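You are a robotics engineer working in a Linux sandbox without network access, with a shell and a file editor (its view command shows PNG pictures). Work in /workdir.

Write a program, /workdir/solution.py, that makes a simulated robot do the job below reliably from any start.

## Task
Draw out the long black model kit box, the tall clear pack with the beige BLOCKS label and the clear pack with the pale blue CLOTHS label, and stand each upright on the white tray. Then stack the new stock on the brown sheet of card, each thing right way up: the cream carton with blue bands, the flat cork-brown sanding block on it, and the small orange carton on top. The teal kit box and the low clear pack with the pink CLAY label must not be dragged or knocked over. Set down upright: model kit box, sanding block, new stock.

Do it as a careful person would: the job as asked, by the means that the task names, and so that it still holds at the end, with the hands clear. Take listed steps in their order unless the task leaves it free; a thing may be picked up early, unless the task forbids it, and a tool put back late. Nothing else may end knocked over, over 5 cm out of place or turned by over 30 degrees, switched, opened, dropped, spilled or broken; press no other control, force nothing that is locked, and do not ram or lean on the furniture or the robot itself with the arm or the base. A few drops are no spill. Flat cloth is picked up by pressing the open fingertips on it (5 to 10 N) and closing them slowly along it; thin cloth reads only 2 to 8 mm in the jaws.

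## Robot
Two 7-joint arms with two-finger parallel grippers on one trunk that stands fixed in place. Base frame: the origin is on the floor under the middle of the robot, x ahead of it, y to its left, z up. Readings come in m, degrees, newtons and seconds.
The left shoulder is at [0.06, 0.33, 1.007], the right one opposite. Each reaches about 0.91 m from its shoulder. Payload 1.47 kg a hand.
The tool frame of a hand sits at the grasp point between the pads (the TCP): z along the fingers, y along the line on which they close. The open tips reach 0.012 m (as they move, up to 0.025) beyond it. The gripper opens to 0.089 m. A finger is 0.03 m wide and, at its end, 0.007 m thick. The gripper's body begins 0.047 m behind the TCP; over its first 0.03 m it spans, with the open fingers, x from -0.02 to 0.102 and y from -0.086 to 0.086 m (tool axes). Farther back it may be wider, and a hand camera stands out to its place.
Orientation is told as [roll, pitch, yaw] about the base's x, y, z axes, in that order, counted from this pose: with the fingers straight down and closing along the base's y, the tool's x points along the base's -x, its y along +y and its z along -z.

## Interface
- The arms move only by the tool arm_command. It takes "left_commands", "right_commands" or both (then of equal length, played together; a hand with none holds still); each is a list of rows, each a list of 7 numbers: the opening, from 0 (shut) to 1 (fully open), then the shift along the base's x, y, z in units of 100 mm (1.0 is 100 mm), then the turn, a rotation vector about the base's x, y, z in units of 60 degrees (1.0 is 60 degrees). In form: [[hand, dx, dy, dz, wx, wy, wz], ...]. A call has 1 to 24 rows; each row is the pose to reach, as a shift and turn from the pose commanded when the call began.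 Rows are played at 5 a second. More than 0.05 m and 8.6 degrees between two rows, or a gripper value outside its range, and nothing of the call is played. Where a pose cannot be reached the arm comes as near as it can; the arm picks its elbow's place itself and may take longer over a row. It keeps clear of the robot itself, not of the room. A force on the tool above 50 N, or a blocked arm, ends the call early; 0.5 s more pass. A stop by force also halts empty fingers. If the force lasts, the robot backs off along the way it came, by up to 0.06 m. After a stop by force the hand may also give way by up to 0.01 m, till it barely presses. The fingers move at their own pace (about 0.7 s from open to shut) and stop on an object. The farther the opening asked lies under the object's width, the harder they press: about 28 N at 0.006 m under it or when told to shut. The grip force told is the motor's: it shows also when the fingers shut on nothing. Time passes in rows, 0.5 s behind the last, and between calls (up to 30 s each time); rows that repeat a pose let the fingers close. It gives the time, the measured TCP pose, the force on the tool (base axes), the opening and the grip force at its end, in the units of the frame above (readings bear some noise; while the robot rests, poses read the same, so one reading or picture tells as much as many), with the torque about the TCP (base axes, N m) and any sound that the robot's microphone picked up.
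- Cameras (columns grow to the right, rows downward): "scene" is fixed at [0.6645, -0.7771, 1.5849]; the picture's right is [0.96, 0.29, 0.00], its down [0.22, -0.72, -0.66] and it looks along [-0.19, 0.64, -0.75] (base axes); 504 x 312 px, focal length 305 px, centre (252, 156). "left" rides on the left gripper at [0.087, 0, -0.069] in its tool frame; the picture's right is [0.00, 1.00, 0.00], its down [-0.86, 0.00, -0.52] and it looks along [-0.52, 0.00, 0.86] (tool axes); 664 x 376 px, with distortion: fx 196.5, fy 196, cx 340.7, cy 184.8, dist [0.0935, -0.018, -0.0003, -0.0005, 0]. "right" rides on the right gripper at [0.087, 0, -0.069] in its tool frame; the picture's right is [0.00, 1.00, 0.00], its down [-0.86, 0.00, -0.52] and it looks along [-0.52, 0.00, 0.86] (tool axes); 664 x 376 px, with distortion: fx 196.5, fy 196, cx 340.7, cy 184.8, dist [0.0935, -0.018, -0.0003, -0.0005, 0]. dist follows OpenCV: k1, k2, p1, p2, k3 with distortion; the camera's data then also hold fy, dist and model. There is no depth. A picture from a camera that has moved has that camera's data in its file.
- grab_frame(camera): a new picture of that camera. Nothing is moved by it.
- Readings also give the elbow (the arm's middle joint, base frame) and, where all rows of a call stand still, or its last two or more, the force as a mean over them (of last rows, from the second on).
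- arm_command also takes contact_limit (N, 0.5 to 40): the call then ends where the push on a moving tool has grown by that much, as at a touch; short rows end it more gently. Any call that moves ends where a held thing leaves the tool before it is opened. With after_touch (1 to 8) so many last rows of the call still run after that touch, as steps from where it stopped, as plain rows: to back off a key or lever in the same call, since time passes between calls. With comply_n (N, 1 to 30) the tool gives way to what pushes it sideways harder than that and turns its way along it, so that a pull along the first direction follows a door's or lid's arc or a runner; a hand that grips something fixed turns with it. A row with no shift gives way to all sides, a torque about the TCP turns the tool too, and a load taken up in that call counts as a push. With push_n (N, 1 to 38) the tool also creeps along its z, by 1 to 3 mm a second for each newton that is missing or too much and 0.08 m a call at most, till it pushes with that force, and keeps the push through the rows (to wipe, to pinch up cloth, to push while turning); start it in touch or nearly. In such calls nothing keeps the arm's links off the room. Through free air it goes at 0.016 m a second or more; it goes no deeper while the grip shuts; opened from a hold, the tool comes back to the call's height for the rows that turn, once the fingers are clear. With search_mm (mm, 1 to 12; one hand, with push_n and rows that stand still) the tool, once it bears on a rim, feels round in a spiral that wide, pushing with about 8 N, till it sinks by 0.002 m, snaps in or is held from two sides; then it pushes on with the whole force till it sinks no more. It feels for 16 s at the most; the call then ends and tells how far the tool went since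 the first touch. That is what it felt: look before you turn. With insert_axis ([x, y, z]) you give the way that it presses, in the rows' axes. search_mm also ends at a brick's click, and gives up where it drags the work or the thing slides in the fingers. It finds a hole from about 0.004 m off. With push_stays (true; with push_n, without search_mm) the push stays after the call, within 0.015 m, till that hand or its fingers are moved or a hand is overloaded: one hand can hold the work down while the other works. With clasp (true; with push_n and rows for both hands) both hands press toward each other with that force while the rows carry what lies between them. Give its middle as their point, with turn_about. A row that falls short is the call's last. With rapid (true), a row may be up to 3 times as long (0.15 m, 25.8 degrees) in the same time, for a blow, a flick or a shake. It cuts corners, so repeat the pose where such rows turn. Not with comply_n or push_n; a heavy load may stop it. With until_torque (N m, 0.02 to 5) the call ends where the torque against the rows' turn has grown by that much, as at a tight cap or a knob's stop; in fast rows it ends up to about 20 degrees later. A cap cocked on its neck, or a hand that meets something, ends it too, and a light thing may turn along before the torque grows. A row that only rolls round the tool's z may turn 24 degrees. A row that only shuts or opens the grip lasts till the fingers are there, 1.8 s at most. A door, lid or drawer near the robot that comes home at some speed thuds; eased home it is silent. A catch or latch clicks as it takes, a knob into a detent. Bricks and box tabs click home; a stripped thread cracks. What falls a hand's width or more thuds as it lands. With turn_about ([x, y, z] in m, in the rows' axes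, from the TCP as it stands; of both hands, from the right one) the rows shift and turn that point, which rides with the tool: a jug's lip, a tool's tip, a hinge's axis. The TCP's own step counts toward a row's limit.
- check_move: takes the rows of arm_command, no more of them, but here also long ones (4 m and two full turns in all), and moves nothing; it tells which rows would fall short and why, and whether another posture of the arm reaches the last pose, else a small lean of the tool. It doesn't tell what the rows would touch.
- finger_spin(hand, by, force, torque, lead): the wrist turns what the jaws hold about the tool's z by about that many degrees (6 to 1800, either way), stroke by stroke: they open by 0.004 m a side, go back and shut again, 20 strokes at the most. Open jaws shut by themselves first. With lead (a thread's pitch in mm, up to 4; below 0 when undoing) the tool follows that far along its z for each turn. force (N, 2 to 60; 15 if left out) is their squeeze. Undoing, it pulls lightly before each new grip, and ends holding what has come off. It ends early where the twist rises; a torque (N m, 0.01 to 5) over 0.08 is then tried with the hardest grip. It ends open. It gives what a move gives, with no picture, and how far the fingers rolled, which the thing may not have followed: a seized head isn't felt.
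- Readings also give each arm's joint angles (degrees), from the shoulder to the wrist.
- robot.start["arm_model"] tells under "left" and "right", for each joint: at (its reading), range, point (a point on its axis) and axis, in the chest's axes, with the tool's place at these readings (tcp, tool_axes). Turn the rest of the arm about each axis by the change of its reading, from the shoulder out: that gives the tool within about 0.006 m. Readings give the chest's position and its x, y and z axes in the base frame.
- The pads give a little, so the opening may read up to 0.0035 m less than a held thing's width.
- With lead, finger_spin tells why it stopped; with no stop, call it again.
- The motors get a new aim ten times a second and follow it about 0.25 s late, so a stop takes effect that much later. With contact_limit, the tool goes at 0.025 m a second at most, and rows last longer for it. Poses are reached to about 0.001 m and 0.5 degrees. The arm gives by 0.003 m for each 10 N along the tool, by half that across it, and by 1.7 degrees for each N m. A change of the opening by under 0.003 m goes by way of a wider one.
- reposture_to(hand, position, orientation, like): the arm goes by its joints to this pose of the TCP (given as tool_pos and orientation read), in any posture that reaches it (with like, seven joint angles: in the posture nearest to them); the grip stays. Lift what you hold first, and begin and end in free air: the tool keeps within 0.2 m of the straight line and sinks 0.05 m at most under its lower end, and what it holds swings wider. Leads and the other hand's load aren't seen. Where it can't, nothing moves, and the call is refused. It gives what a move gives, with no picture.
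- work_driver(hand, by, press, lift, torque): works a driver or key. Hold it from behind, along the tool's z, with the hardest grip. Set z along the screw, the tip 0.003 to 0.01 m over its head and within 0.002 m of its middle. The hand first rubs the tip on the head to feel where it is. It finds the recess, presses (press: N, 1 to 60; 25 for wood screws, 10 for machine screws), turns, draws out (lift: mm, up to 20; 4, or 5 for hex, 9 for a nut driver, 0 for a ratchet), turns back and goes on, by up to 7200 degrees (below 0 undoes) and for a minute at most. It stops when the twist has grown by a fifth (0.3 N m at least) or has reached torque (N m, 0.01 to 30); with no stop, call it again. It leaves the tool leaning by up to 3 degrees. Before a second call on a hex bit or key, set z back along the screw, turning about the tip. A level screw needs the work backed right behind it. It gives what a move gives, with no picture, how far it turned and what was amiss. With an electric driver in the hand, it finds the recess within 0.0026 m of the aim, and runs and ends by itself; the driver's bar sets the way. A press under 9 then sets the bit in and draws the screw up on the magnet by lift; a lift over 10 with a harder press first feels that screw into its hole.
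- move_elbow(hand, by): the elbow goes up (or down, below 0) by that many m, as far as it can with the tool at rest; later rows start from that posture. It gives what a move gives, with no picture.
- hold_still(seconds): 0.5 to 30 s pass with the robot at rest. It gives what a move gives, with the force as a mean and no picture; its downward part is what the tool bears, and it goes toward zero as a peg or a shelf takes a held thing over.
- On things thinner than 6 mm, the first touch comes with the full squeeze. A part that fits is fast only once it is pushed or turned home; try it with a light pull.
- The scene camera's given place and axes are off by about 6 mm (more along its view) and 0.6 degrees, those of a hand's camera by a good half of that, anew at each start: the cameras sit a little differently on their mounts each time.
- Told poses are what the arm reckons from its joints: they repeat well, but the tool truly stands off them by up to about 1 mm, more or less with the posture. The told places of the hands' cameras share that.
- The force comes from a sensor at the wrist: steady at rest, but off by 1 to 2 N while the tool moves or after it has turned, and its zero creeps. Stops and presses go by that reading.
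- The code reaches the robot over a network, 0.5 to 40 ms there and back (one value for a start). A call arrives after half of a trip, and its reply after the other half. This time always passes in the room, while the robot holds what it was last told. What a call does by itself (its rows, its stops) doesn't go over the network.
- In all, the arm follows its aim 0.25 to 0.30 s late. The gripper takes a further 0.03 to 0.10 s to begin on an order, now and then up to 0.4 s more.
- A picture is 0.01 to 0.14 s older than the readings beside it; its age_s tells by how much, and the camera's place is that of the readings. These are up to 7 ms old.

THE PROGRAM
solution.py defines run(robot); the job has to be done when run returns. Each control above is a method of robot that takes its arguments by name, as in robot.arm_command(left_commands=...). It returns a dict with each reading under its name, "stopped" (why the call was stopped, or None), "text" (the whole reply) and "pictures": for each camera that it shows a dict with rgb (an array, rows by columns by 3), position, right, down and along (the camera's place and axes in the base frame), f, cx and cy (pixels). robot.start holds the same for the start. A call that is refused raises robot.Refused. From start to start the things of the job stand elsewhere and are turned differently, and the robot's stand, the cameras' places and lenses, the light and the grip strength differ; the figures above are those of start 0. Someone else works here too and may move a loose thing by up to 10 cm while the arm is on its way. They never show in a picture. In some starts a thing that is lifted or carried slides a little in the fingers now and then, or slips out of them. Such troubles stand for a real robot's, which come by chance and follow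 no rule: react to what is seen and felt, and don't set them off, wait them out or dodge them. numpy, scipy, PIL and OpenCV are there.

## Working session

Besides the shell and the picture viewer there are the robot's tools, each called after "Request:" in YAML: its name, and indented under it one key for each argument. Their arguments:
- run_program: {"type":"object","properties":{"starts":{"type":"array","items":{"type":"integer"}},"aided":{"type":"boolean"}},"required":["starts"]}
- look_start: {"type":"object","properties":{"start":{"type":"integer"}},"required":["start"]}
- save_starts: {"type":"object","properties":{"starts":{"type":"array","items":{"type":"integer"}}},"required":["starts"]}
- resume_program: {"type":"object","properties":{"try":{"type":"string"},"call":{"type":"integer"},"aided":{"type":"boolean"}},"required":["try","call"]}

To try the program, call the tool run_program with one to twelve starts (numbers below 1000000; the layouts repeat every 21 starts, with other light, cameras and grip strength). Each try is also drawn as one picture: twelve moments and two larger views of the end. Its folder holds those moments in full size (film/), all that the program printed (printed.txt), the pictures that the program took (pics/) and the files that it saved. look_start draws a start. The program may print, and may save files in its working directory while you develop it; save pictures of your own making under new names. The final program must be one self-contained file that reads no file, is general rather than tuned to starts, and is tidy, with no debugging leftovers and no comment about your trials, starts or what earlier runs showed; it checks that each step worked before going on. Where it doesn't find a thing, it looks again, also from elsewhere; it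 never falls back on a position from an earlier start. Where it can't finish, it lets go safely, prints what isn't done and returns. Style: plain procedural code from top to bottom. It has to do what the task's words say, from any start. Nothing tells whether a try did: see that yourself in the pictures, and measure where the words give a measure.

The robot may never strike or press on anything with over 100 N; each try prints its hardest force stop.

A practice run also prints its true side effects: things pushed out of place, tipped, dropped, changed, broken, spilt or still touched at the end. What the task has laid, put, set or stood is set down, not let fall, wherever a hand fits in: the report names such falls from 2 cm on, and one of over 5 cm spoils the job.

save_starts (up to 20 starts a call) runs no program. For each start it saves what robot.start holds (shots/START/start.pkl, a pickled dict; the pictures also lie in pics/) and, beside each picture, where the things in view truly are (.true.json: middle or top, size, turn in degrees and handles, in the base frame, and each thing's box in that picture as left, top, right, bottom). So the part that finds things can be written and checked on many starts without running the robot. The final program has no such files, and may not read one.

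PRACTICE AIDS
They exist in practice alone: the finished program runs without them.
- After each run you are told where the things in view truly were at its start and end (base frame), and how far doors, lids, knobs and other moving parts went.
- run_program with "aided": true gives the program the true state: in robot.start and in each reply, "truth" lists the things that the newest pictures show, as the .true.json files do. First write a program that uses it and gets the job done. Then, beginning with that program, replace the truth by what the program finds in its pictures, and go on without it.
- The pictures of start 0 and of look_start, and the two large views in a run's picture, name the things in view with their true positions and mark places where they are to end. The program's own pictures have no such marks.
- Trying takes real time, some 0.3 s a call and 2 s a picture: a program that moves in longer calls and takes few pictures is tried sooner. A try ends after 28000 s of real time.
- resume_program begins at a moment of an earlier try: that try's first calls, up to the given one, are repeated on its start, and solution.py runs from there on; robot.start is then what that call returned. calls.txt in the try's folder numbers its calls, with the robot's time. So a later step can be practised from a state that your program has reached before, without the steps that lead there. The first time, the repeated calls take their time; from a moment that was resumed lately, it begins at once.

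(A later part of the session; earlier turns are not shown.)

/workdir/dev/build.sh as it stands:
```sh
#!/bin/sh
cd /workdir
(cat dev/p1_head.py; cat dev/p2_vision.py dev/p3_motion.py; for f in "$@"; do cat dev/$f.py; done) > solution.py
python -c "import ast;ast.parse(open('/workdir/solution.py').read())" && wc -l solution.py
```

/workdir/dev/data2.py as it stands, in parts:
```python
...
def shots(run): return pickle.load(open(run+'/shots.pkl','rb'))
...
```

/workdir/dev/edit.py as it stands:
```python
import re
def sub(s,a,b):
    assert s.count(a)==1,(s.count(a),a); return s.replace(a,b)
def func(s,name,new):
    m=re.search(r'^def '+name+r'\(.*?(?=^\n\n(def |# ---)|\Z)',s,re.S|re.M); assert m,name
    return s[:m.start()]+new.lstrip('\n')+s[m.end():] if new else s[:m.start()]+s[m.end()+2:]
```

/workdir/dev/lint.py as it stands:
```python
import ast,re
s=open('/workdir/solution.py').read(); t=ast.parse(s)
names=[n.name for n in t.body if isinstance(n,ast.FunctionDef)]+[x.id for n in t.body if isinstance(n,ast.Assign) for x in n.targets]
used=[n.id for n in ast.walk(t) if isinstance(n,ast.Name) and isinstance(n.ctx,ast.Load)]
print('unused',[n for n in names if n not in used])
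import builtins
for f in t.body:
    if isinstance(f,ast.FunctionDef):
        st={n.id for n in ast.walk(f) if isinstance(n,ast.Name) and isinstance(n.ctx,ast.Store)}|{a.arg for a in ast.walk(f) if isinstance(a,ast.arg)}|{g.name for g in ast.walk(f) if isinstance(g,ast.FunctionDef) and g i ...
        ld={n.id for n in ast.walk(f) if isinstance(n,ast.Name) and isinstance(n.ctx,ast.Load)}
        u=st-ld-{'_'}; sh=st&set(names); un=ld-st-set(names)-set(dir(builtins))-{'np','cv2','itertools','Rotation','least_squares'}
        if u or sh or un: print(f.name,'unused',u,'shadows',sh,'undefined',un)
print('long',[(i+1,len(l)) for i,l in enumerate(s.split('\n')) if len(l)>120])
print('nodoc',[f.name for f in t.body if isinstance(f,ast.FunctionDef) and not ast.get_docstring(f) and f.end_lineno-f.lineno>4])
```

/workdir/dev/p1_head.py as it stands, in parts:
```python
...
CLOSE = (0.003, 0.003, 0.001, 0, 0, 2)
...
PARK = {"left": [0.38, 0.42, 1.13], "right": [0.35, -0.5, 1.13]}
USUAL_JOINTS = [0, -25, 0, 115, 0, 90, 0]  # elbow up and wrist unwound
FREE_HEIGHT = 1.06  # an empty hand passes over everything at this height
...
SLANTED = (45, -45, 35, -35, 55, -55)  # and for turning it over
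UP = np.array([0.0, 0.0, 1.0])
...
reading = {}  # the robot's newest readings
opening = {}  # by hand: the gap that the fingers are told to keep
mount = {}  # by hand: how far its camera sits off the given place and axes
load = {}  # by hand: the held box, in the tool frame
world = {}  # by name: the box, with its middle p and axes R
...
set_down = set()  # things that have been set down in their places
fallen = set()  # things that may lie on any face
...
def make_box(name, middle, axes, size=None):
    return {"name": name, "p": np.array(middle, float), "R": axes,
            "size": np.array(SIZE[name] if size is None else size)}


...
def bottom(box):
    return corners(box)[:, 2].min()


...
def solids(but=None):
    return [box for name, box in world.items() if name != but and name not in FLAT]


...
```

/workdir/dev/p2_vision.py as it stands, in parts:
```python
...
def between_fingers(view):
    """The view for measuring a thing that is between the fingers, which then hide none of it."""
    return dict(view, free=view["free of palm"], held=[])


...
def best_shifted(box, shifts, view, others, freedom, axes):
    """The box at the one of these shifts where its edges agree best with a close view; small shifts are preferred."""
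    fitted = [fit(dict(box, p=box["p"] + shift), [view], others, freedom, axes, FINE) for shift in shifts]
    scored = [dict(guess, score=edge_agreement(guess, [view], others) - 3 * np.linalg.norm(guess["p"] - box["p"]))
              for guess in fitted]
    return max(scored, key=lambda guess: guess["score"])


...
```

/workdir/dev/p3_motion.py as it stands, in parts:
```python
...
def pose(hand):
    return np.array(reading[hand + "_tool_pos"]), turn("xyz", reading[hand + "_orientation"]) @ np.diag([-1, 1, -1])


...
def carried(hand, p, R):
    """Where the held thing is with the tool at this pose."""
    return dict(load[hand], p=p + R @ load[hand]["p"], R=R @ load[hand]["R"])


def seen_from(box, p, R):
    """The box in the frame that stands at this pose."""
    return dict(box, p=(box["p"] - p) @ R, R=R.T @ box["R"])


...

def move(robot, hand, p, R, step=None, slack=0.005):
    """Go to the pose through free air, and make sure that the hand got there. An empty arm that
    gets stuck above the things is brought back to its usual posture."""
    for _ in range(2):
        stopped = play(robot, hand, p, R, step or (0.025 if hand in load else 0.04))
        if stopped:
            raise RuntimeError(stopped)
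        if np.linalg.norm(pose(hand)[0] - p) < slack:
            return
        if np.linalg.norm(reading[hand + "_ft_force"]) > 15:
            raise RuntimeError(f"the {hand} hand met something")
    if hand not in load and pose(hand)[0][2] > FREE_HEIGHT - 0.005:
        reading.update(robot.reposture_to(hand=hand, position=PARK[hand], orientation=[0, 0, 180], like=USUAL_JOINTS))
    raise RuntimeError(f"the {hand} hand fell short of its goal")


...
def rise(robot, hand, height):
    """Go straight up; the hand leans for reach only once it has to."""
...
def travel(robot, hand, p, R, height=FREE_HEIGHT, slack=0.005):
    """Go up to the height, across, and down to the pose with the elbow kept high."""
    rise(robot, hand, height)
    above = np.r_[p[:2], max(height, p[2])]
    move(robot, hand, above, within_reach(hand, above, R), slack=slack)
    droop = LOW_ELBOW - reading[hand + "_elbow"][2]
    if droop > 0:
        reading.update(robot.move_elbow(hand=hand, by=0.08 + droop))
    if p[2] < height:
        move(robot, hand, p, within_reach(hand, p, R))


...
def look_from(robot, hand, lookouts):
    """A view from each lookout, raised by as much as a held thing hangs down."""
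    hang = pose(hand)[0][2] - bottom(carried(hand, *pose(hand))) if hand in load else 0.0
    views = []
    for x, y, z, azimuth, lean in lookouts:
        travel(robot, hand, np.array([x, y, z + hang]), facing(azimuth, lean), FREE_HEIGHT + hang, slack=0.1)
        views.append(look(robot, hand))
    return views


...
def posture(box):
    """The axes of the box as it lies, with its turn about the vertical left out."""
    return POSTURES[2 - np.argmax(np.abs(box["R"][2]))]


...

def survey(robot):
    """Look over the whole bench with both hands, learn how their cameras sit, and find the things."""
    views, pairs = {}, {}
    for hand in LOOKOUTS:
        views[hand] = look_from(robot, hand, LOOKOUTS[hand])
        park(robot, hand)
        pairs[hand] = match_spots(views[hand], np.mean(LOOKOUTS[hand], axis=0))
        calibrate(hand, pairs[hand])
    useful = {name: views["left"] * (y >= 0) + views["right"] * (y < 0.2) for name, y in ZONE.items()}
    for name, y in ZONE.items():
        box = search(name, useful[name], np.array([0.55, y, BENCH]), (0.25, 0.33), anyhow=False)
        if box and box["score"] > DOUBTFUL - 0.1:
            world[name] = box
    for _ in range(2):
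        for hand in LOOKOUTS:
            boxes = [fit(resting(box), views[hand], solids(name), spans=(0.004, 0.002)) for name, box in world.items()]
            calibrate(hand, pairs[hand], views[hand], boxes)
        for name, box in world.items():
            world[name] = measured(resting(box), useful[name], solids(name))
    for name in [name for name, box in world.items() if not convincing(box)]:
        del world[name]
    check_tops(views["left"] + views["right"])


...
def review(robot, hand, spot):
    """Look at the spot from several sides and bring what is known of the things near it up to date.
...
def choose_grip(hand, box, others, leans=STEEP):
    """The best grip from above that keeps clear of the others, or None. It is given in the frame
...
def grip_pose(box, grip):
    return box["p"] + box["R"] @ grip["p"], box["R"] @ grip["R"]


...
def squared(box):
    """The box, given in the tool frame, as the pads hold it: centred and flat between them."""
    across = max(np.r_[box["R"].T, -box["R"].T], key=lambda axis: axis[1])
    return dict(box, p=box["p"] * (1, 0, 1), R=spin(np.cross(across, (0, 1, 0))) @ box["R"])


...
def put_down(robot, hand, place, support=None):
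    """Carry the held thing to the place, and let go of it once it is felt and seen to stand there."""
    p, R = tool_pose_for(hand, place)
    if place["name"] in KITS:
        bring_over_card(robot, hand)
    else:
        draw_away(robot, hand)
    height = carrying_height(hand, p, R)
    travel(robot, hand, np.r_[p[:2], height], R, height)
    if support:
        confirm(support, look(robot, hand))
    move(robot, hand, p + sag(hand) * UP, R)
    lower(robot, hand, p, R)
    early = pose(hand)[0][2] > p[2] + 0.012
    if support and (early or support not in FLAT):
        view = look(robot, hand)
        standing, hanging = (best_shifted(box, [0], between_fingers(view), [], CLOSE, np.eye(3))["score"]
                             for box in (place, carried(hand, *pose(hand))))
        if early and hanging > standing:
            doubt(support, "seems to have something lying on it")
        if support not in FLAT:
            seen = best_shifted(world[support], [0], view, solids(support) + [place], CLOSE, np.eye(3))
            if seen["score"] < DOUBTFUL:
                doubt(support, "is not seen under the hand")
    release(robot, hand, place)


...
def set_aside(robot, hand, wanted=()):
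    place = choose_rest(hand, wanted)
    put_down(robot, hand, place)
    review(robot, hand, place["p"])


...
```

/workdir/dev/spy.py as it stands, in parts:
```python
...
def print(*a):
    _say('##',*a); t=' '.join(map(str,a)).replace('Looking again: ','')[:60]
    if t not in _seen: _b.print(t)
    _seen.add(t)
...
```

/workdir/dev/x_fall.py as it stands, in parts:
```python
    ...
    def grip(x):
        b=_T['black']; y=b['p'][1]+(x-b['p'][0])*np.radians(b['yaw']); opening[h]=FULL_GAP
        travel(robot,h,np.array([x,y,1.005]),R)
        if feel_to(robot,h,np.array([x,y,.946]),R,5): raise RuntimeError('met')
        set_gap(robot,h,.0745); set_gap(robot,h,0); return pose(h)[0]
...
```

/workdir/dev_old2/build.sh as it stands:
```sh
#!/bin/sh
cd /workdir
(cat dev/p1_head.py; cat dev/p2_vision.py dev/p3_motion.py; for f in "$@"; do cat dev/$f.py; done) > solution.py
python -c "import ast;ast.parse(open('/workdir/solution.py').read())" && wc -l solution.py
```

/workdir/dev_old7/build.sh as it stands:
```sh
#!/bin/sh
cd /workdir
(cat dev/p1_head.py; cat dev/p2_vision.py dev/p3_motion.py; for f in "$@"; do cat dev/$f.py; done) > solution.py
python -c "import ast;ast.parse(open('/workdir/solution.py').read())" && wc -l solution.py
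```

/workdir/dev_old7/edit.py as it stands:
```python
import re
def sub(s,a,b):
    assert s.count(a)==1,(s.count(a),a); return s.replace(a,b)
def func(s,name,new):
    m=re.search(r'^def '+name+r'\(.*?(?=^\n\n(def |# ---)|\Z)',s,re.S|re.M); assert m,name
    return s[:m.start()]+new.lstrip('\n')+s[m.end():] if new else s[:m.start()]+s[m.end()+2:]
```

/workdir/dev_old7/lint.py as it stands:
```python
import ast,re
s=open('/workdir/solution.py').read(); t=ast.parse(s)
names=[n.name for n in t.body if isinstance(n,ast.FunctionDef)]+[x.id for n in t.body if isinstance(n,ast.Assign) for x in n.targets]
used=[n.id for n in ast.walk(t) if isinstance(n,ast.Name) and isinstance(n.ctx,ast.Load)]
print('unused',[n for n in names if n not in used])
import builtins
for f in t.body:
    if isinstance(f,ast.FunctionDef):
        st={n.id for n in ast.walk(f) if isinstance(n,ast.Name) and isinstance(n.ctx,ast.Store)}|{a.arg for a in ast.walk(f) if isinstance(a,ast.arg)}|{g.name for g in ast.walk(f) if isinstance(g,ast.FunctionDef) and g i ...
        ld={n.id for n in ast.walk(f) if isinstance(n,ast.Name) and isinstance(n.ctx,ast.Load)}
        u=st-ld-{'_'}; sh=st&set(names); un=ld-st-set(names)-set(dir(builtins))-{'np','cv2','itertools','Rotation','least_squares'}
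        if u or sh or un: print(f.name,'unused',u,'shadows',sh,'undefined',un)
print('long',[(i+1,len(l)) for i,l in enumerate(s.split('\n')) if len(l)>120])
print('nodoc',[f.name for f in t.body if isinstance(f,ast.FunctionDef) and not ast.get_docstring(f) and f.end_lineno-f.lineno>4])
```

Request:
resume_program:
  try: "044_start403"
  call: 190
  aided: true

```text
start 403: the program ran to its end; ended at 359 s after 4 calls; force stops 0; side effects: sander is still touched; picture: runs/050_start403/film.png
truly, at the start (base frame, m): model kit box middle [0.47, 0.022, 0.892], turned -90.0 degrees; drying tray middle [0.51, -0.311, 0.806], turned 0.0 degrees; sanding block pack middle [0.455, -0.046, 0.859], turned -90.0 degrees; cloth pack middle [0.577, -0.08, 0.844], turned -84.0 degrees; putty box middle [0.54, 0.23, 0.838], turned 161.0 degrees; cardboard sheet middle [0.5, 0.0, 0.802], turned 0.0 degrees; sanding block middle [0.557, 0.406, 0.815], turned 49.0 degrees; sanding sponge pack middle [0.483, 0.572, 0.822], turned 176.0 degrees; model kit box middle [0.53, 0.105, 0.894], turned -90.0 degrees; clay pack middle [0.47, -0.164, 0.823], turned 1.0 degrees; cockpit print middle [0.74, -0.03, 0.918], turned -90.0 degrees; turret print middle [0.74, 0.032, 0.921], turned -90.0 degrees; loaded build plate middle [0.74, 0.0, 0.856], turned -90.0 degrees; printed turret middle [0.72, 0.29, 0.817], turned -70.0 degrees; printed cockpit middle [0.72, 0.21, 0.814], turned -70.0 degrees; steel parts tray middle [0.72, 0.25, 0.81], turned -88.0 degrees
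truly, at the end (base frame, m): model kit box middle [0.508, -0.375, 0.892], turned -90.0 degrees; drying tray middle [0.51, -0.311, 0.806], turned 0.0 degrees; sanding block pack middle [0.58, -0.241, 0.859], turned -90.0 degrees; cloth pack middle [0.44, -0.262, 0.844], turned 0.0 degrees; putty box middle [0.465, -0.038, 0.842], turned 180.0 degrees; cardboard sheet middle [0.5, 0.0, 0.802], turned 0.0 degrees; sanding block middle [0.516, 0.389, 1.038], turned -175.0 degrees; sanding sponge pack middle [0.483, 0.572, 0.822], turned 176.0 degrees; model kit box middle [0.53, 0.105, 0.894], turned -90.0 degrees; clay pack middle [0.47, -0.164, 0.823], turned 1.0 degrees; printed cockpit middle [0.67, 0.47, 0.812], turned -90.0 degrees; support raft middle [0.4, -0.55, 0.812], turned -90.0 degrees; printed turret middle [0.72, 0.29, 0.817], turned -70.0 degrees; printed collar middle [0.67, 0.56, 0.813], turned -50.0 degrees; support raft middle [0.76, 0.4, 0.808], turned -25.0 degrees; steel parts tray middle [0.72, 0.25, 0.81], turned -88.0 degrees
truly, parts that move: curing chamber door turns from 0 (shut) to 115 (open) degrees: 0 at the start, 0 to 0 on the way, 0 at the end; kitchen scale tare button slides from 0 (shut) to 2 (open) mm: -0 at the start, -0 to -0 on the way, -0 at the end
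 [0.501  0.3894 1.0749] [-0.2, 55.2, -175.4] [-42.5, -25.2, 14.2, 136.3, -118.5, -27.2, 111.6] [0.011, 0.267, 1.294] 0.247
[-0.48 -0.04 -0.87]
goal [0.5208 0.3901 1.076 ] [-0.1, 0.1, -174.8] [-170.2, -35.8, 142.6, 54.7, -159.2, -94.9, 165.1] [0.268, 0.327, 1.2201] 0.501
elbow [0.5207 0.3897 1.0753] [-0.1, 0.1, -174.8] [-170.1, -35.8, 142.5, 54.8, -159.1, -94.9, 165.1] [0.268, 0.326, 1.2201] 0.5
goal [0.5202 0.3894 1.0744] [-0.4, -0.6, -174.8] [-175.1, -34.7, 153.9, 53.8, -165.9, -94.6, 169.2] [0.2671, 0.3351, 1.2209] 0.502
down [0.5188 0.3889 1.0615] [-0.3, -2.7, -174.8] [-174.8, -36.2, 153.1, 54.3, -165.4, -95.0, 168.8] [0.272, 0.334, 1.2161] 0.501
EV | calls 4 real 9
```

```bash
cd /workdir && python - <<'E'
exec(open('dev/edit.py').read())
s=open('dev/p3_motion.py').read()
s=sub(s,'''def seen_from(box, p, R):''','''def hanging(hand):
    """How far the held thing, if there is one, hangs down from the TCP."""
    return pose(hand)[0][2] - bottom(carried(hand, *pose(hand))) if hand in load else 0.0


def seen_from(box, p, R):''')
s=sub(s,'''    """Go to the pose through free air, and make sure that the hand got there. An empty arm that
    gets stuck above the things is brought back to its usual posture."""''','''    """Go to the pose through free air, and make sure that the hand got there. An arm that gets stuck
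    above the things, empty or with its wrist bent backward, is brought back to its usual posture."""''')
s=sub(s,'''    if hand not in load and pose(hand)[0][2] > FREE_HEIGHT - 0.005:
        reading.update(robot.reposture_to(hand=hand, position=PARK[hand], orientation=[0, 0, 180], like=USUAL_JOINTS))
''','''    if (hand not in load or reading[hand + "_joint angles"][5] < 0) and pose(hand)[0][2] > FREE_HEIGHT - 0.025:
        position = (PARK[hand] + hanging(hand) * UP).tolist()
        reading.update(robot.reposture_to(hand=hand, position=position, orientation=[0, 0, 180], like=USUAL_JOINTS))
''')
s=sub(s,'''    hang = pose(hand)[0][2] - bottom(carried(hand, *pose(hand))) if hand in load else 0.0
    views = []
''','''    hang, views = hanging(hand), []
''')
s=sub(s,'''        standing, hanging = (best_shifted(box, [0], between_fingers(view), [], CLOSE, np.eye(3))["score"]
                             for box in (place, carried(hand, *pose(hand))))
        if early and hanging > standing:''','''        standing, held_up = (best_shifted(box, [0], between_fingers(view), [], CLOSE, np.eye(3))["score"]
                             for box in (place, carried(hand, *pose(hand))))
        if early and held_up > standing:''')
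open('dev/p3_motion.py','w').write(s)
import pickle
sh=pickle.load(open('runs/044_start403/shots.pkl','rb'))
x=[s for s in sh if s['n']<=190][-1]
import numpy as np
def r(b): return {k:(np.round(v,5).tolist() if k in('p','R') else v) for k,v in b.items() if k in('p','R')}
open('dev/x_resume2.py','w').write(f'''
def survey(robot):
    mount.update({ {h:np.round(m,5).tolist() for h,m in x['mount'].items()} })
    for h in mount: mount[h]=np.array(mount[h]); opening[h]=reading[h+'_finger_gap']
    for n,b in { {n:r(b) for n,b in x['world'].items()} }.items(): world[n]=make_box(n,b['p'],Rotation.from_matrix(b['R']).as_matrix())
    set_down.update(('black','blocks','cloths','cream')); fallen.add('cork')
''')
E
dev/build.sh && python dev/lint.py; dev/build.sh spy x_resume2
```

```text
1493 solution.py
unused ['run']
work unused set() shadows set() undefined {'trouble'}
run unused set() shadows set() undefined {'trouble'}
long []
nodoc ['look']
1578 solution.py
```

Request:
resume_program:
  try: "044_start403"
  call: 180
  aided: true

```text
start 403: the program ran to its end; ended at 467 s after 79 calls; force stops 0; side effects: none; picture: runs/051_start403/film.png
truly, at the start (base frame, m): model kit box middle [0.47, 0.022, 0.892], turned -90.0 degrees; drying tray middle [0.51, -0.311, 0.806], turned 0.0 degrees; sanding block pack middle [0.455, -0.046, 0.859], turned -90.0 degrees; cloth pack middle [0.577, -0.08, 0.844], turned -84.0 degrees; putty box middle [0.54, 0.23, 0.838], turned 161.0 degrees; cardboard sheet middle [0.5, 0.0, 0.802], turned 0.0 degrees; sanding block middle [0.557, 0.406, 0.815], turned 49.0 degrees; sanding sponge pack middle [0.483, 0.572, 0.822], turned 176.0 degrees; model kit box middle [0.53, 0.105, 0.894], turned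 -90.0 degrees; clay pack middle [0.47, -0.164, 0.823], turned 1.0 degrees; cockpit print middle [0.74, -0.03, 0.918], turned -90.0 degrees; turret print middle [0.74, 0.032, 0.921], turned -90.0 degrees; loaded build plate middle [0.74, 0.0, 0.856], turned -90.0 degrees; printed turret middle [0.72, 0.29, 0.817], turned -70.0 degrees; printed cockpit middle [0.72, 0.21, 0.814], turned -70.0 degrees; steel parts tray middle [0.72, 0.25, 0.81], turned -88.0 degrees
truly, at the end (base frame, m): model kit box middle [0.508, -0.375, 0.892], turned -90.0 degrees; drying tray middle [0.51, -0.311, 0.806], turned 0.0 degrees; sanding block pack middle [0.58, -0.241, 0.859], turned -90.0 degrees; cloth pack middle [0.44, -0.262, 0.844], turned 0.0 degrees; putty box middle [0.465, -0.038, 0.842], turned 180.0 degrees; cardboard sheet middle [0.5, 0.0, 0.802], turned 0.0 degrees; sanding block middle [0.467, -0.038, 0.895], turned -180.0 degrees; sanding sponge pack middle [0.466, -0.038, 0.932], turned 90.0 degrees; model kit box middle [0.53, 0.105, 0.894], turned -90.0 degrees; clay pack middle [0.47, -0.164, 0.823], turned 1.0 degrees; support raft middle [0.4, -0.55, 0.812], turned -90.0 degrees; printed hull middle [0.5, -0.6, 0.815], turned -90.0 degrees; printed cockpit middle [0.67, 0.47, 0.812], turned -90.0 degrees; masking tape middle [0.64, -0.575, 0.809], turned -90.0 degrees
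truly, parts that move: curing chamber door turns from 0 (shut) to 115 (open) degrees: 0 at the start, 0 to 0 on the way, 0 at the end; kitchen scale tare button slides from 0 (shut) to 2 (open) mm: -0 at the start, -0 to -0 on the way, -0 at the end; top drawer slides from 0 (shut) to 340 (open) mm: 0 at the start, 0 to 0 on the way, 0 at the end
the sanding block is not where it was
The job is done.
EV cork~56mm@grasp cork cork~36mm@review | calls 79 real 218
```

```bash
cd /workdir && grep -c reposture runs/051_start403/log.txt; grep "^##\|^ grasp\|^      R \|reposture" runs/051_start403/log.txt | cut -c1-160
python - <<'E'
import pickle,numpy as np
sh=pickle.load(open('/workdir/runs/044_start403/shots.pkl','rb'))
s=open('/workdir/dev/x_resume2.py').read()
s+='''    box=world.pop('cork'); grip=choose_grip('left',box,solids(),SLANTED); p,R=grip_pose(box,grip); opening['left']=.057
    load['left']=dict(squared(seen_from(box,p,R)),gap=grip['gap'],before=box,after=grip['after'])
'''
open('/workdir/dev/x_resume3.py','w').write(s+'''_work=work
def work(robot):
    survey(robot)
    try: set_aside(robot,'left')
    except RuntimeError as t: print(t); review(robot,'left',pose('left')[0]); set_aside(robot,'left')
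    _work(robot)
''')
E
dev/build.sh spy x_resume3
```

```text
0
 grasp cork
      R [0.52, 0.39, 0.815] [[-1.0, -0.09, -0.0], [0.09, -1.0, -0.0], [0.0, 0.0, 1.0]]
 grasp cork
## Looking again: the sanding block is not where it was
 grasp cork
 grasp orange
## The job is done.
1586 solution.py
```

Request:
resume_program:
  try: "044_start403"
  call: 188
  aided: true

```text
start 403: the program crashed; ended at 357 s after 5 calls; force stops 0; side effects: sander is still touched; picture: runs/052_start403/film.png
truly, at the start (base frame, m): model kit box middle [0.47, 0.022, 0.892], turned -90.0 degrees; drying tray middle [0.51, -0.311, 0.806], turned 0.0 degrees; sanding block pack middle [0.455, -0.046, 0.859], turned -90.0 degrees; cloth pack middle [0.577, -0.08, 0.844], turned -84.0 degrees; putty box middle [0.54, 0.23, 0.838], turned 161.0 degrees; cardboard sheet middle [0.5, 0.0, 0.802], turned 0.0 degrees; sanding block middle [0.557, 0.406, 0.815], turned 49.0 degrees; sanding sponge pack middle [0.483, 0.572, 0.822], turned 176.0 degrees; model kit box middle [0.53, 0.105, 0.894], turned -90.0 degrees; clay pack middle [0.47, -0.164, 0.823], turned 1.0 degrees; cockpit print middle [0.74, -0.03, 0.918], turned -90.0 degrees; turret print middle [0.74, 0.032, 0.921], turned -90.0 degrees; loaded build plate middle [0.74, 0.0, 0.856], turned -90.0 degrees; printed turret middle [0.72, 0.29, 0.817], turned -70.0 degrees; printed cockpit middle [0.72, 0.21, 0.814], turned -70.0 degrees; steel parts tray middle [0.72, 0.25, 0.81], turned -88.0 degrees
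truly, at the end (base frame, m): model kit box middle [0.508, -0.375, 0.892], turned -90.0 degrees; drying tray middle [0.51, -0.311, 0.806], turned 0.0 degrees; sanding block pack middle [0.58, -0.241, 0.859], turned -90.0 degrees; cloth pack middle [0.44, -0.262, 0.844], turned 0.0 degrees; putty box middle [0.465, -0.038, 0.842], turned 180.0 degrees; cardboard sheet middle [0.5, 0.0, 0.802], turned 0.0 degrees; sanding block middle [0.521, 0.39, 1.05], turned -175.0 degrees; sanding sponge pack middle [0.483, 0.572, 0.822], turned 176.0 degrees; model kit box middle [0.53, 0.105, 0.894], turned -90.0 degrees; clay pack middle [0.47, -0.164, 0.823], turned 1.0 degrees; printed cockpit middle [0.67, 0.47, 0.812], turned -90.0 degrees; support raft middle [0.4, -0.55, 0.812], turned -90.0 degrees; printed turret middle [0.72, 0.29, 0.817], turned -70.0 degrees; printed collar middle [0.67, 0.56, 0.813], turned -50.0 degrees; support raft middle [0.76, 0.4, 0.808], turned -25.0 degrees; steel parts tray middle [0.72, 0.25, 0.81], turned -88.0 degrees
EV | calls 5 real 14
Traceback (most recent call last):
  File "solution.py", line 1569, in run
    try: _run(s)
         ~~~~^^^
  File "solution.py", line 1485, in run
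    work(robot)
    ~~~~^^^^^^^
  File "solution.py", line 1584, in work
    try: set_aside(robot,'left')
         ~~~~~~~~~^^^^^^^^^^^^^^
  File "solution.py", line 1552, in f
    try: r=g(*a,**k)
           ~^^^^^^^^
  File "solution.py", line 1391, in set_aside
    put_down(robot, hand, place)
    ~~~~~~~~^^^^^^^^^^^^^^^^^^^^
  File "solution.py", line 1552, in f
    try: r=g(*a,**k)
           ~^^^^^^^^
  File "solution.py", line 1343, in put_down
    travel(robot, hand, np.r_[p[:2], height], R, height)
    ~~~~~~^^^^^^^^^^^^^^^^^^^^^^^^^^^^^^^^^^^^^^^^^^^^^^
  File "solution.py", line 799, in travel
    move(robot, hand, above, within_reach(hand, above, R), slack=slack)
    ~~~~^^^^^^^^^^^^^^^^^^^^^^^^^^^^^^^^^^^^^^^^^^^^^^^^^^^^^^^^^^^^^^^
  File "solution.py", line 770, in move
    reading.update(robot.reposture_to(hand=hand, position=position, orientation=[0, 0, 180], like=USUAL_JOINTS))
                   ~~~~~~~~~~~~~~~~~~^^^^^^^^^^^^^^^^^^^^^^^^^^^^^^^^^^^^^^^^^^^^^^^^^^^^^^^^^^^^^^^^^^^^^^^^^^
  File "solution.py", line 1532, in f
    s.n+=1; r=getattr(s.r,m)(**k)
              ~~~~~~~~~~~~~~^^^^^
Refused: it found no way there; nothing moved
```

```bash
cd /workdir && python - <<'E'
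exec(open('dev/edit.py').read())
s=open('dev/p3_motion.py').read()
s=sub(s,'''def move(robot, hand, p, R, step=None, slack=0.005):
    """Go to the pose through free air, and make sure that the hand got there. An arm that gets stuck
    above the things, empty or with its wrist bent backward, is brought back to its usual posture."""''','''def unwind(robot, hand):
    """Bring the arm, which is above the things, back to its usual posture if there is a way."""
    position = (PARK[hand] + hanging(hand) * UP).tolist()
    try:
        reading.update(robot.reposture_to(hand=hand, position=position, orientation=[0, 0, 180], like=USUAL_JOINTS))
    except robot.Refused as trouble:
        print(f"The {hand} arm keeps its posture:", trouble)


def move(robot, hand, p, R, step=None, slack=0.005):
    """Go to the pose through free air, and make sure that the hand got there."""''')
s=sub(s,'''    if (hand not in load or reading[hand + "_joint angles"][5] < 0) and pose(hand)[0][2] > FREE_HEIGHT - 0.025:
        position = (PARK[hand] + hanging(hand) * UP).tolist()
        reading.update(robot.reposture_to(hand=hand, position=position, orientation=[0, 0, 180], like=USUAL_JOINTS))
''','''    if hand not in load and pose(hand)[0][2] > FREE_HEIGHT - 0.005:
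        unwind(robot, hand)
''')
s=sub(s,'''    """Go up to the height, across, and down to the pose with the elbow kept high."""
    rise(robot, hand, height)
''','''    """Go up to the height, across, and down to the pose, with the wrist not bent backward and the elbow high."""
    rise(robot, hand, height)
    if reading[hand + "_joint angles"][5] < 0:
        unwind(robot, hand)
''')
open('dev/p3_motion.py','w').write(s)
import pickle,glob
low=[]
for d in sorted(glob.glob('runs/04[2-4]_*')):
    for x in pickle.load(open(d+'/shots.pkl','rb')):
        j=x['read'][x['cam']+'_joint angles']
        if j[5]<12: low.append((d[5:],x['n'],x['tag'][-20:],round(x['read'][x['cam']+'_tool_pos'][2],2),round(x['read'][x['cam']+'_orientation'][1]),round(j[4]),round(j[5])))
print(len(low),*low[:25],sep='\n')
E
dev/build.sh && python dev/lint.py; dev/build.sh spy x_resume3
```

```text
60
('043_start414', 167, 'ce cream/grasp cream', 0.93, 45, 13, -8)
('043_start414', 170, 'ce cream/grasp cream', 0.83, 45, 12, -26)
('043_start414', 189, 'ce cream/grasp cream', 0.97, 45, -37, -4)
('043_start414', 192, 'ce cream/grasp cream', 0.88, 45, -10, -27)
('044_start400', 154, ' cloths/grasp cloths', 0.87, 45, 16, 11)
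('044_start401', 73, ' cloths/grasp cloths', 0.94, 45, -54, 5)
('044_start401', 76, ' cloths/grasp cloths', 0.88, 45, -60, -19)
('044_start402', 145, 'ce cream/grasp cream', 0.93, 45, -15, -9)
('044_start402', 148, 'ce cream/grasp cream', 0.84, 45, -3, -28)
('044_start403', 183, 'ance cork/grasp cork', 0.96, 55, -40, -29)
('044_start403', 186, 'ance cork/grasp cork', 0.87, 55, 0, -51)
('044_start403', 219, 'review/review', 1.14, 18, -153, -86)
('044_start403', 221, 'review/review', 1.14, 18, -151, -81)
('044_start403', 223, 'review/review', 1.14, 18, -131, -95)
('044_start403', 228, 'review/review', 1.14, 18, -156, -84)
('044_start403', 230, 'review/review', 1.14, 18, -138, -88)
('044_start403', 232, 'review/review', 1.14, 18, -134, -95)
('044_start403', 237, 'review/review', 1.14, 18, -158, -83)
('044_start403', 239, 'review/review', 1.14, 18, -140, -87)
('044_start403', 241, 'review/review', 1.14, 18, -135, -95)
('044_start403', 246, 'review/review', 1.14, 18, -158, -83)
('044_start403', 248, 'review/review', 1.14, 18, -140, -86)
('044_start403', 250, 'review/review', 1.14, 18, -135, -95)
('044_start403', 255, 'review/review', 1.14, 18, -158, -83)
('044_start403', 257, 'review/review', 1.14, 18, -140, -86)
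1502 solution.py
unused ['run']
unwind unused set() shadows set() undefined {'trouble'}
work unused set() shadows set() undefined {'trouble'}
run unused set() shadows set() undefined {'trouble'}
long []
nodoc ['look']
1595 solution.py
```

Request:
resume_program:
  try: "044_start403"
  call: 188
  aided: true

```text
start 403: the program crashed; ended at 359 s after 7 calls; force stops 0; side effects: sander is still touched; picture: runs/053_start403/film.png
truly, at the start (base frame, m): model kit box middle [0.47, 0.022, 0.892], turned -90.0 degrees; drying tray middle [0.51, -0.311, 0.806], turned 0.0 degrees; sanding block pack middle [0.455, -0.046, 0.859], turned -90.0 degrees; cloth pack middle [0.577, -0.08, 0.844], turned -84.0 degrees; putty box middle [0.54, 0.23, 0.838], turned 161.0 degrees; cardboard sheet middle [0.5, 0.0, 0.802], turned 0.0 degrees; sanding block middle [0.557, 0.406, 0.815], turned 49.0 degrees; sanding sponge pack middle [0.483, 0.572, 0.822], turned 176.0 degrees; model kit box middle [0.53, 0.105, 0.894], turned -90.0 degrees; clay pack middle [0.47, -0.164, 0.823], turned 1.0 degrees; cockpit print middle [0.74, -0.03, 0.918], turned -90.0 degrees; turret print middle [0.74, 0.032, 0.921], turned -90.0 degrees; loaded build plate middle [0.74, 0.0, 0.856], turned -90.0 degrees; printed turret middle [0.72, 0.29, 0.817], turned -70.0 degrees; printed cockpit middle [0.72, 0.21, 0.814], turned -70.0 degrees; steel parts tray middle [0.72, 0.25, 0.81], turned -88.0 degrees
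truly, at the end (base frame, m): model kit box middle [0.508, -0.375, 0.892], turned -90.0 degrees; drying tray middle [0.51, -0.311, 0.806], turned 0.0 degrees; sanding block pack middle [0.58, -0.241, 0.859], turned -90.0 degrees; cloth pack middle [0.44, -0.262, 0.844], turned 0.0 degrees; putty box middle [0.465, -0.038, 0.842], turned 180.0 degrees; cardboard sheet middle [0.5, 0.0, 0.802], turned 0.0 degrees; sanding block middle [0.52, 0.39, 1.055], turned -175.0 degrees; sanding sponge pack middle [0.483, 0.572, 0.822], turned 176.0 degrees; model kit box middle [0.53, 0.105, 0.894], turned -90.0 degrees; clay pack middle [0.47, -0.164, 0.823], turned 1.0 degrees; printed cockpit middle [0.67, 0.47, 0.812], turned -90.0 degrees; support raft middle [0.4, -0.55, 0.812], turned -90.0 degrees; printed turret middle [0.72, 0.29, 0.817], turned -70.0 degrees; printed collar middle [0.67, 0.56, 0.813], turned -50.0 degrees; support raft middle [0.76, 0.4, 0.808], turned -25.0 degrees; printed hull middle [0.5, -0.6, 0.815], turned -90.0 degrees
    ~~~~~~~~~^^^^^^^^^^^^^^
  File "solution.py", line 1561, in f
    try: r=g(*a,**k)
           ~^^^^^^^^
  File "solution.py", line 1400, in set_aside
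    put_down(robot, hand, place)
    ~~~~~~~~^^^^^^^^^^^^^^^^^^^^
  File "solution.py", line 1561, in f
    try: r=g(*a,**k)
           ~^^^^^^^^
  File "solution.py", line 1352, in put_down
    travel(robot, hand, np.r_[p[:2], height], R, height)
    ~~~~~~^^^^^^^^^^^^^^^^^^^^^^^^^^^^^^^^^^^^^^^^^^^^^^
  File "solution.py", line 808, in travel
    move(robot, hand, above, within_reach(hand, above, R), slack=slack)
    ~~~~^^^^^^^^^^^^^^^^^^^^^^^^^^^^^^^^^^^^^^^^^^^^^^^^^^^^^^^^^^^^^^^
  File "solution.py", line 778, in move
    raise RuntimeError(f"the {hand} hand fell short of its goal")
RuntimeError: the left hand fell short of its goal

During handling of the above exception, another exception occurred:

Traceback (most recent call last):
  File "solution.py", line 1578, in run
    try: _run(s)
         ~~~~^^^
  File "solution.py", line 1494, in run
    work(robot)
    ~~~~^^^^^^^
  File "solution.py", line 1594, in work
    except RuntimeError as t: print(t); review(robot,'left',pose('left')[0]); set_aside(robot,'left')
                                        ~~~~~~^^^^^^^^^^^^^^^^^^^^^^^^^^^^^^
  File "solution.py", line 1561, in f
    try: r=g(*a,**k)
           ~^^^^^^^^
  File "solution.py", line 1561, in f
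    try: r=g(*a,**k)
           ~^^^^^^^^
  File "solution.py", line 988, in review
    views = look_around(robot, hand, np.array([max(spot[0], 0.45), spot[1], BENCH]))
  File "solution.py", line 853, in look_around
    return look_from(robot, hand, lookouts)
  File "solution.py", line 839, in look_from
    travel(robot, hand, np.array([x, y, z + hang]), facing(azimuth, lean), FREE_HEIGHT + hang, slack=0.1)
    ~~~~~~^^^^^^^^^^^^^^^^^^^^^^^^^^^^^^^^^^^^^^^^^^^^^^^^^^^^^^^^^^^^^^^^^^^^^^^^^^^^^^^^^^^^^^^^^^^^^^^
  File "solution.py", line 804, in travel
    rise(robot, hand, height)
    ~~~~^^^^^^^^^^^^^^^^^^^^^
  File "solution.py", line 797, in rise
    move(robot, hand, straight[0], R)
    ~~~~^^^^^^^^^^^^^^^^^^^^^^^^^^^^^
  File "solution.py", line 778, in move
    raise RuntimeError(f"the {hand} hand fell short of its goal")
RuntimeError: the left hand fell short of its goal
```

```bash
cd /workdir && grep "^##\|^    [0-9]" runs/053_start403/log.txt | cut -c1-140 | head; python - <<'E'
import pickle,glob
for d in sorted(glob.glob('/workdir/runs/0[34]*_*')):
    try: S=pickle.load(open(d+'/shots.pkl','rb'))
    except Exception: continue
    o=[]
    for x in S:
        j=x['read'][x['cam']+'_joint angles']
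        if j[5]<0: o.append((x['tag'][-12:],round(j[4]),round(j[5])))
    if o: print(d[-12:],len(o),o[:4])
E
```

```text
    1 351.5 l [0.5012, 0.3893, 0.877] [-0.1, 54.9, -175.3] F [-0.2, 0.2, -0.6] [-0.02, -0.03, -0.01] g 0.0619 17.8 
    2 353.9 l [0.5015, 0.3897, 1.0749] [-0.1, 55.2, -175.2] F [-0.1, 0.3, -0.7] [-0.02, -0.04, -0.04] g 0.0619 18.2 
## The left arm keeps its posture: it found no way there; nothing moved
    4 356.5 l [0.5229, 0.3905, 1.0747] [-0.2, -0.2, -174.9] F [-0.3, 0.1, -0.5] [-0.01, -0.04, 0.01] g 0.0619 17.8  ('left hand out of reach
    5 357.3 l [0.5234, 0.3902, 1.0737] [-0.2, -0.1, -175.0] F [-0.1, 0.1, -0.6] [-0.02, -0.01, -0.02] g 0.0619 18.3  ('left hand out of reac
## the left hand fell short of its goal
    6 358.0 l [0.5219, 0.3892, 1.0762] [-0.2, -0.2, -175.0] F [0.1, 0.2, -0.7] [-0.04, 0.02, 0.0] g 0.0619 18.1  ('left hand out of reach, a
    7 358.8 l [0.5214, 0.3901, 1.0786] [-0.5, 0.3, -175.0] F [0.2, 0.4, -0.4] [-0.06, 0.03, 0.0] g 0.0619 17.9  ('left hand out of reach, ap
041_start401 1 [('grasp blocks', -17, -24)]
043_start414 4 [('/grasp cream', 13, -8), ('/grasp cream', 12, -26), ('/grasp cream', -37, -4), ('/grasp cream', -10, -27)]
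044_start401 1 [('grasp cloths', -60, -19)]
044_start402 2 [('/grasp cream', -15, -9), ('/grasp cream', -3, -28)]
044_start403 38 [('k/grasp cork', -40, -29), ('k/grasp cork', 0, -51), ('eview/review', -153, -86), ('eview/review', -151, -81)]
044_start404 5 [('grasp cloths', -29, -14), ('grasp orange', -14, -18), ('grasp orange', 6, -6), ('grasp orange', -10, -22)]
044_start407 4 [('k/grasp cork', -3, -22), ('k/grasp cork', -14, -33), ('k/grasp cork', 44, -18), ('k/grasp cork', 24, -40)]
```

```bash
cd /workdir && python - <<'E'
exec(open('dev/edit.py').read())
import re
s=open('dev/p3_motion.py').read()
a=s.index('def unwind('); b=s.index('def move(')
s=s[:a]+s[b:]
s=sub(s,'''    """Go to the pose through free air, and make sure that the hand got there."""''','''    """Go to the pose through free air, and make sure that the hand got there. An empty arm that
    gets stuck above the things is brought back to its usual posture."""''')
s=sub(s,'''FREE_HEIGHT - 0.005:
        unwind(robot, hand)
''','''FREE_HEIGHT - 0.005:
        reading.update(robot.reposture_to(hand=hand, position=PARK[hand], orientation=[0, 0, 180], like=USUAL_JOINTS))
''')
s=sub(s,'''    """Go up to the height, across, and down to the pose, with the wrist not bent backward and the elbow high."""
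    rise(robot, hand, height)
    if reading[hand + "_joint angles"][5] < 0:
        unwind(robot, hand)
''','''    """Go up to the height, across, and down to the pose with the elbow kept high."""
    rise(robot, hand, height)
''')
a=s.index('def hanging('); b=s.index('def seen_from(')
s=s[:a]+s[b:]
s=sub(s,'''    hang, views = hanging(hand), []
''','''    hang = pose(hand)[0][2] - bottom(carried(hand, *pose(hand))) if hand in load else 0.0
    views = []
''')
open('dev/p3_motion.py','w').write(s)
E
dev/build.sh && python dev/lint.py; grep -n "truth\|open(\|pickle" solution.py; mkdir -p dev_old8 && cp dev/p*.py solution.py dev_old8/; md5sum solution.py
```

```text
1488 solution.py
unused ['run']
work unused set() shadows set() undefined {'trouble'}
run unused set() shadows set() undefined {'trouble'}
long []
nodoc ['look']
bb3e349f5ece6c93e6761fb32a3f758f  solution.py
```

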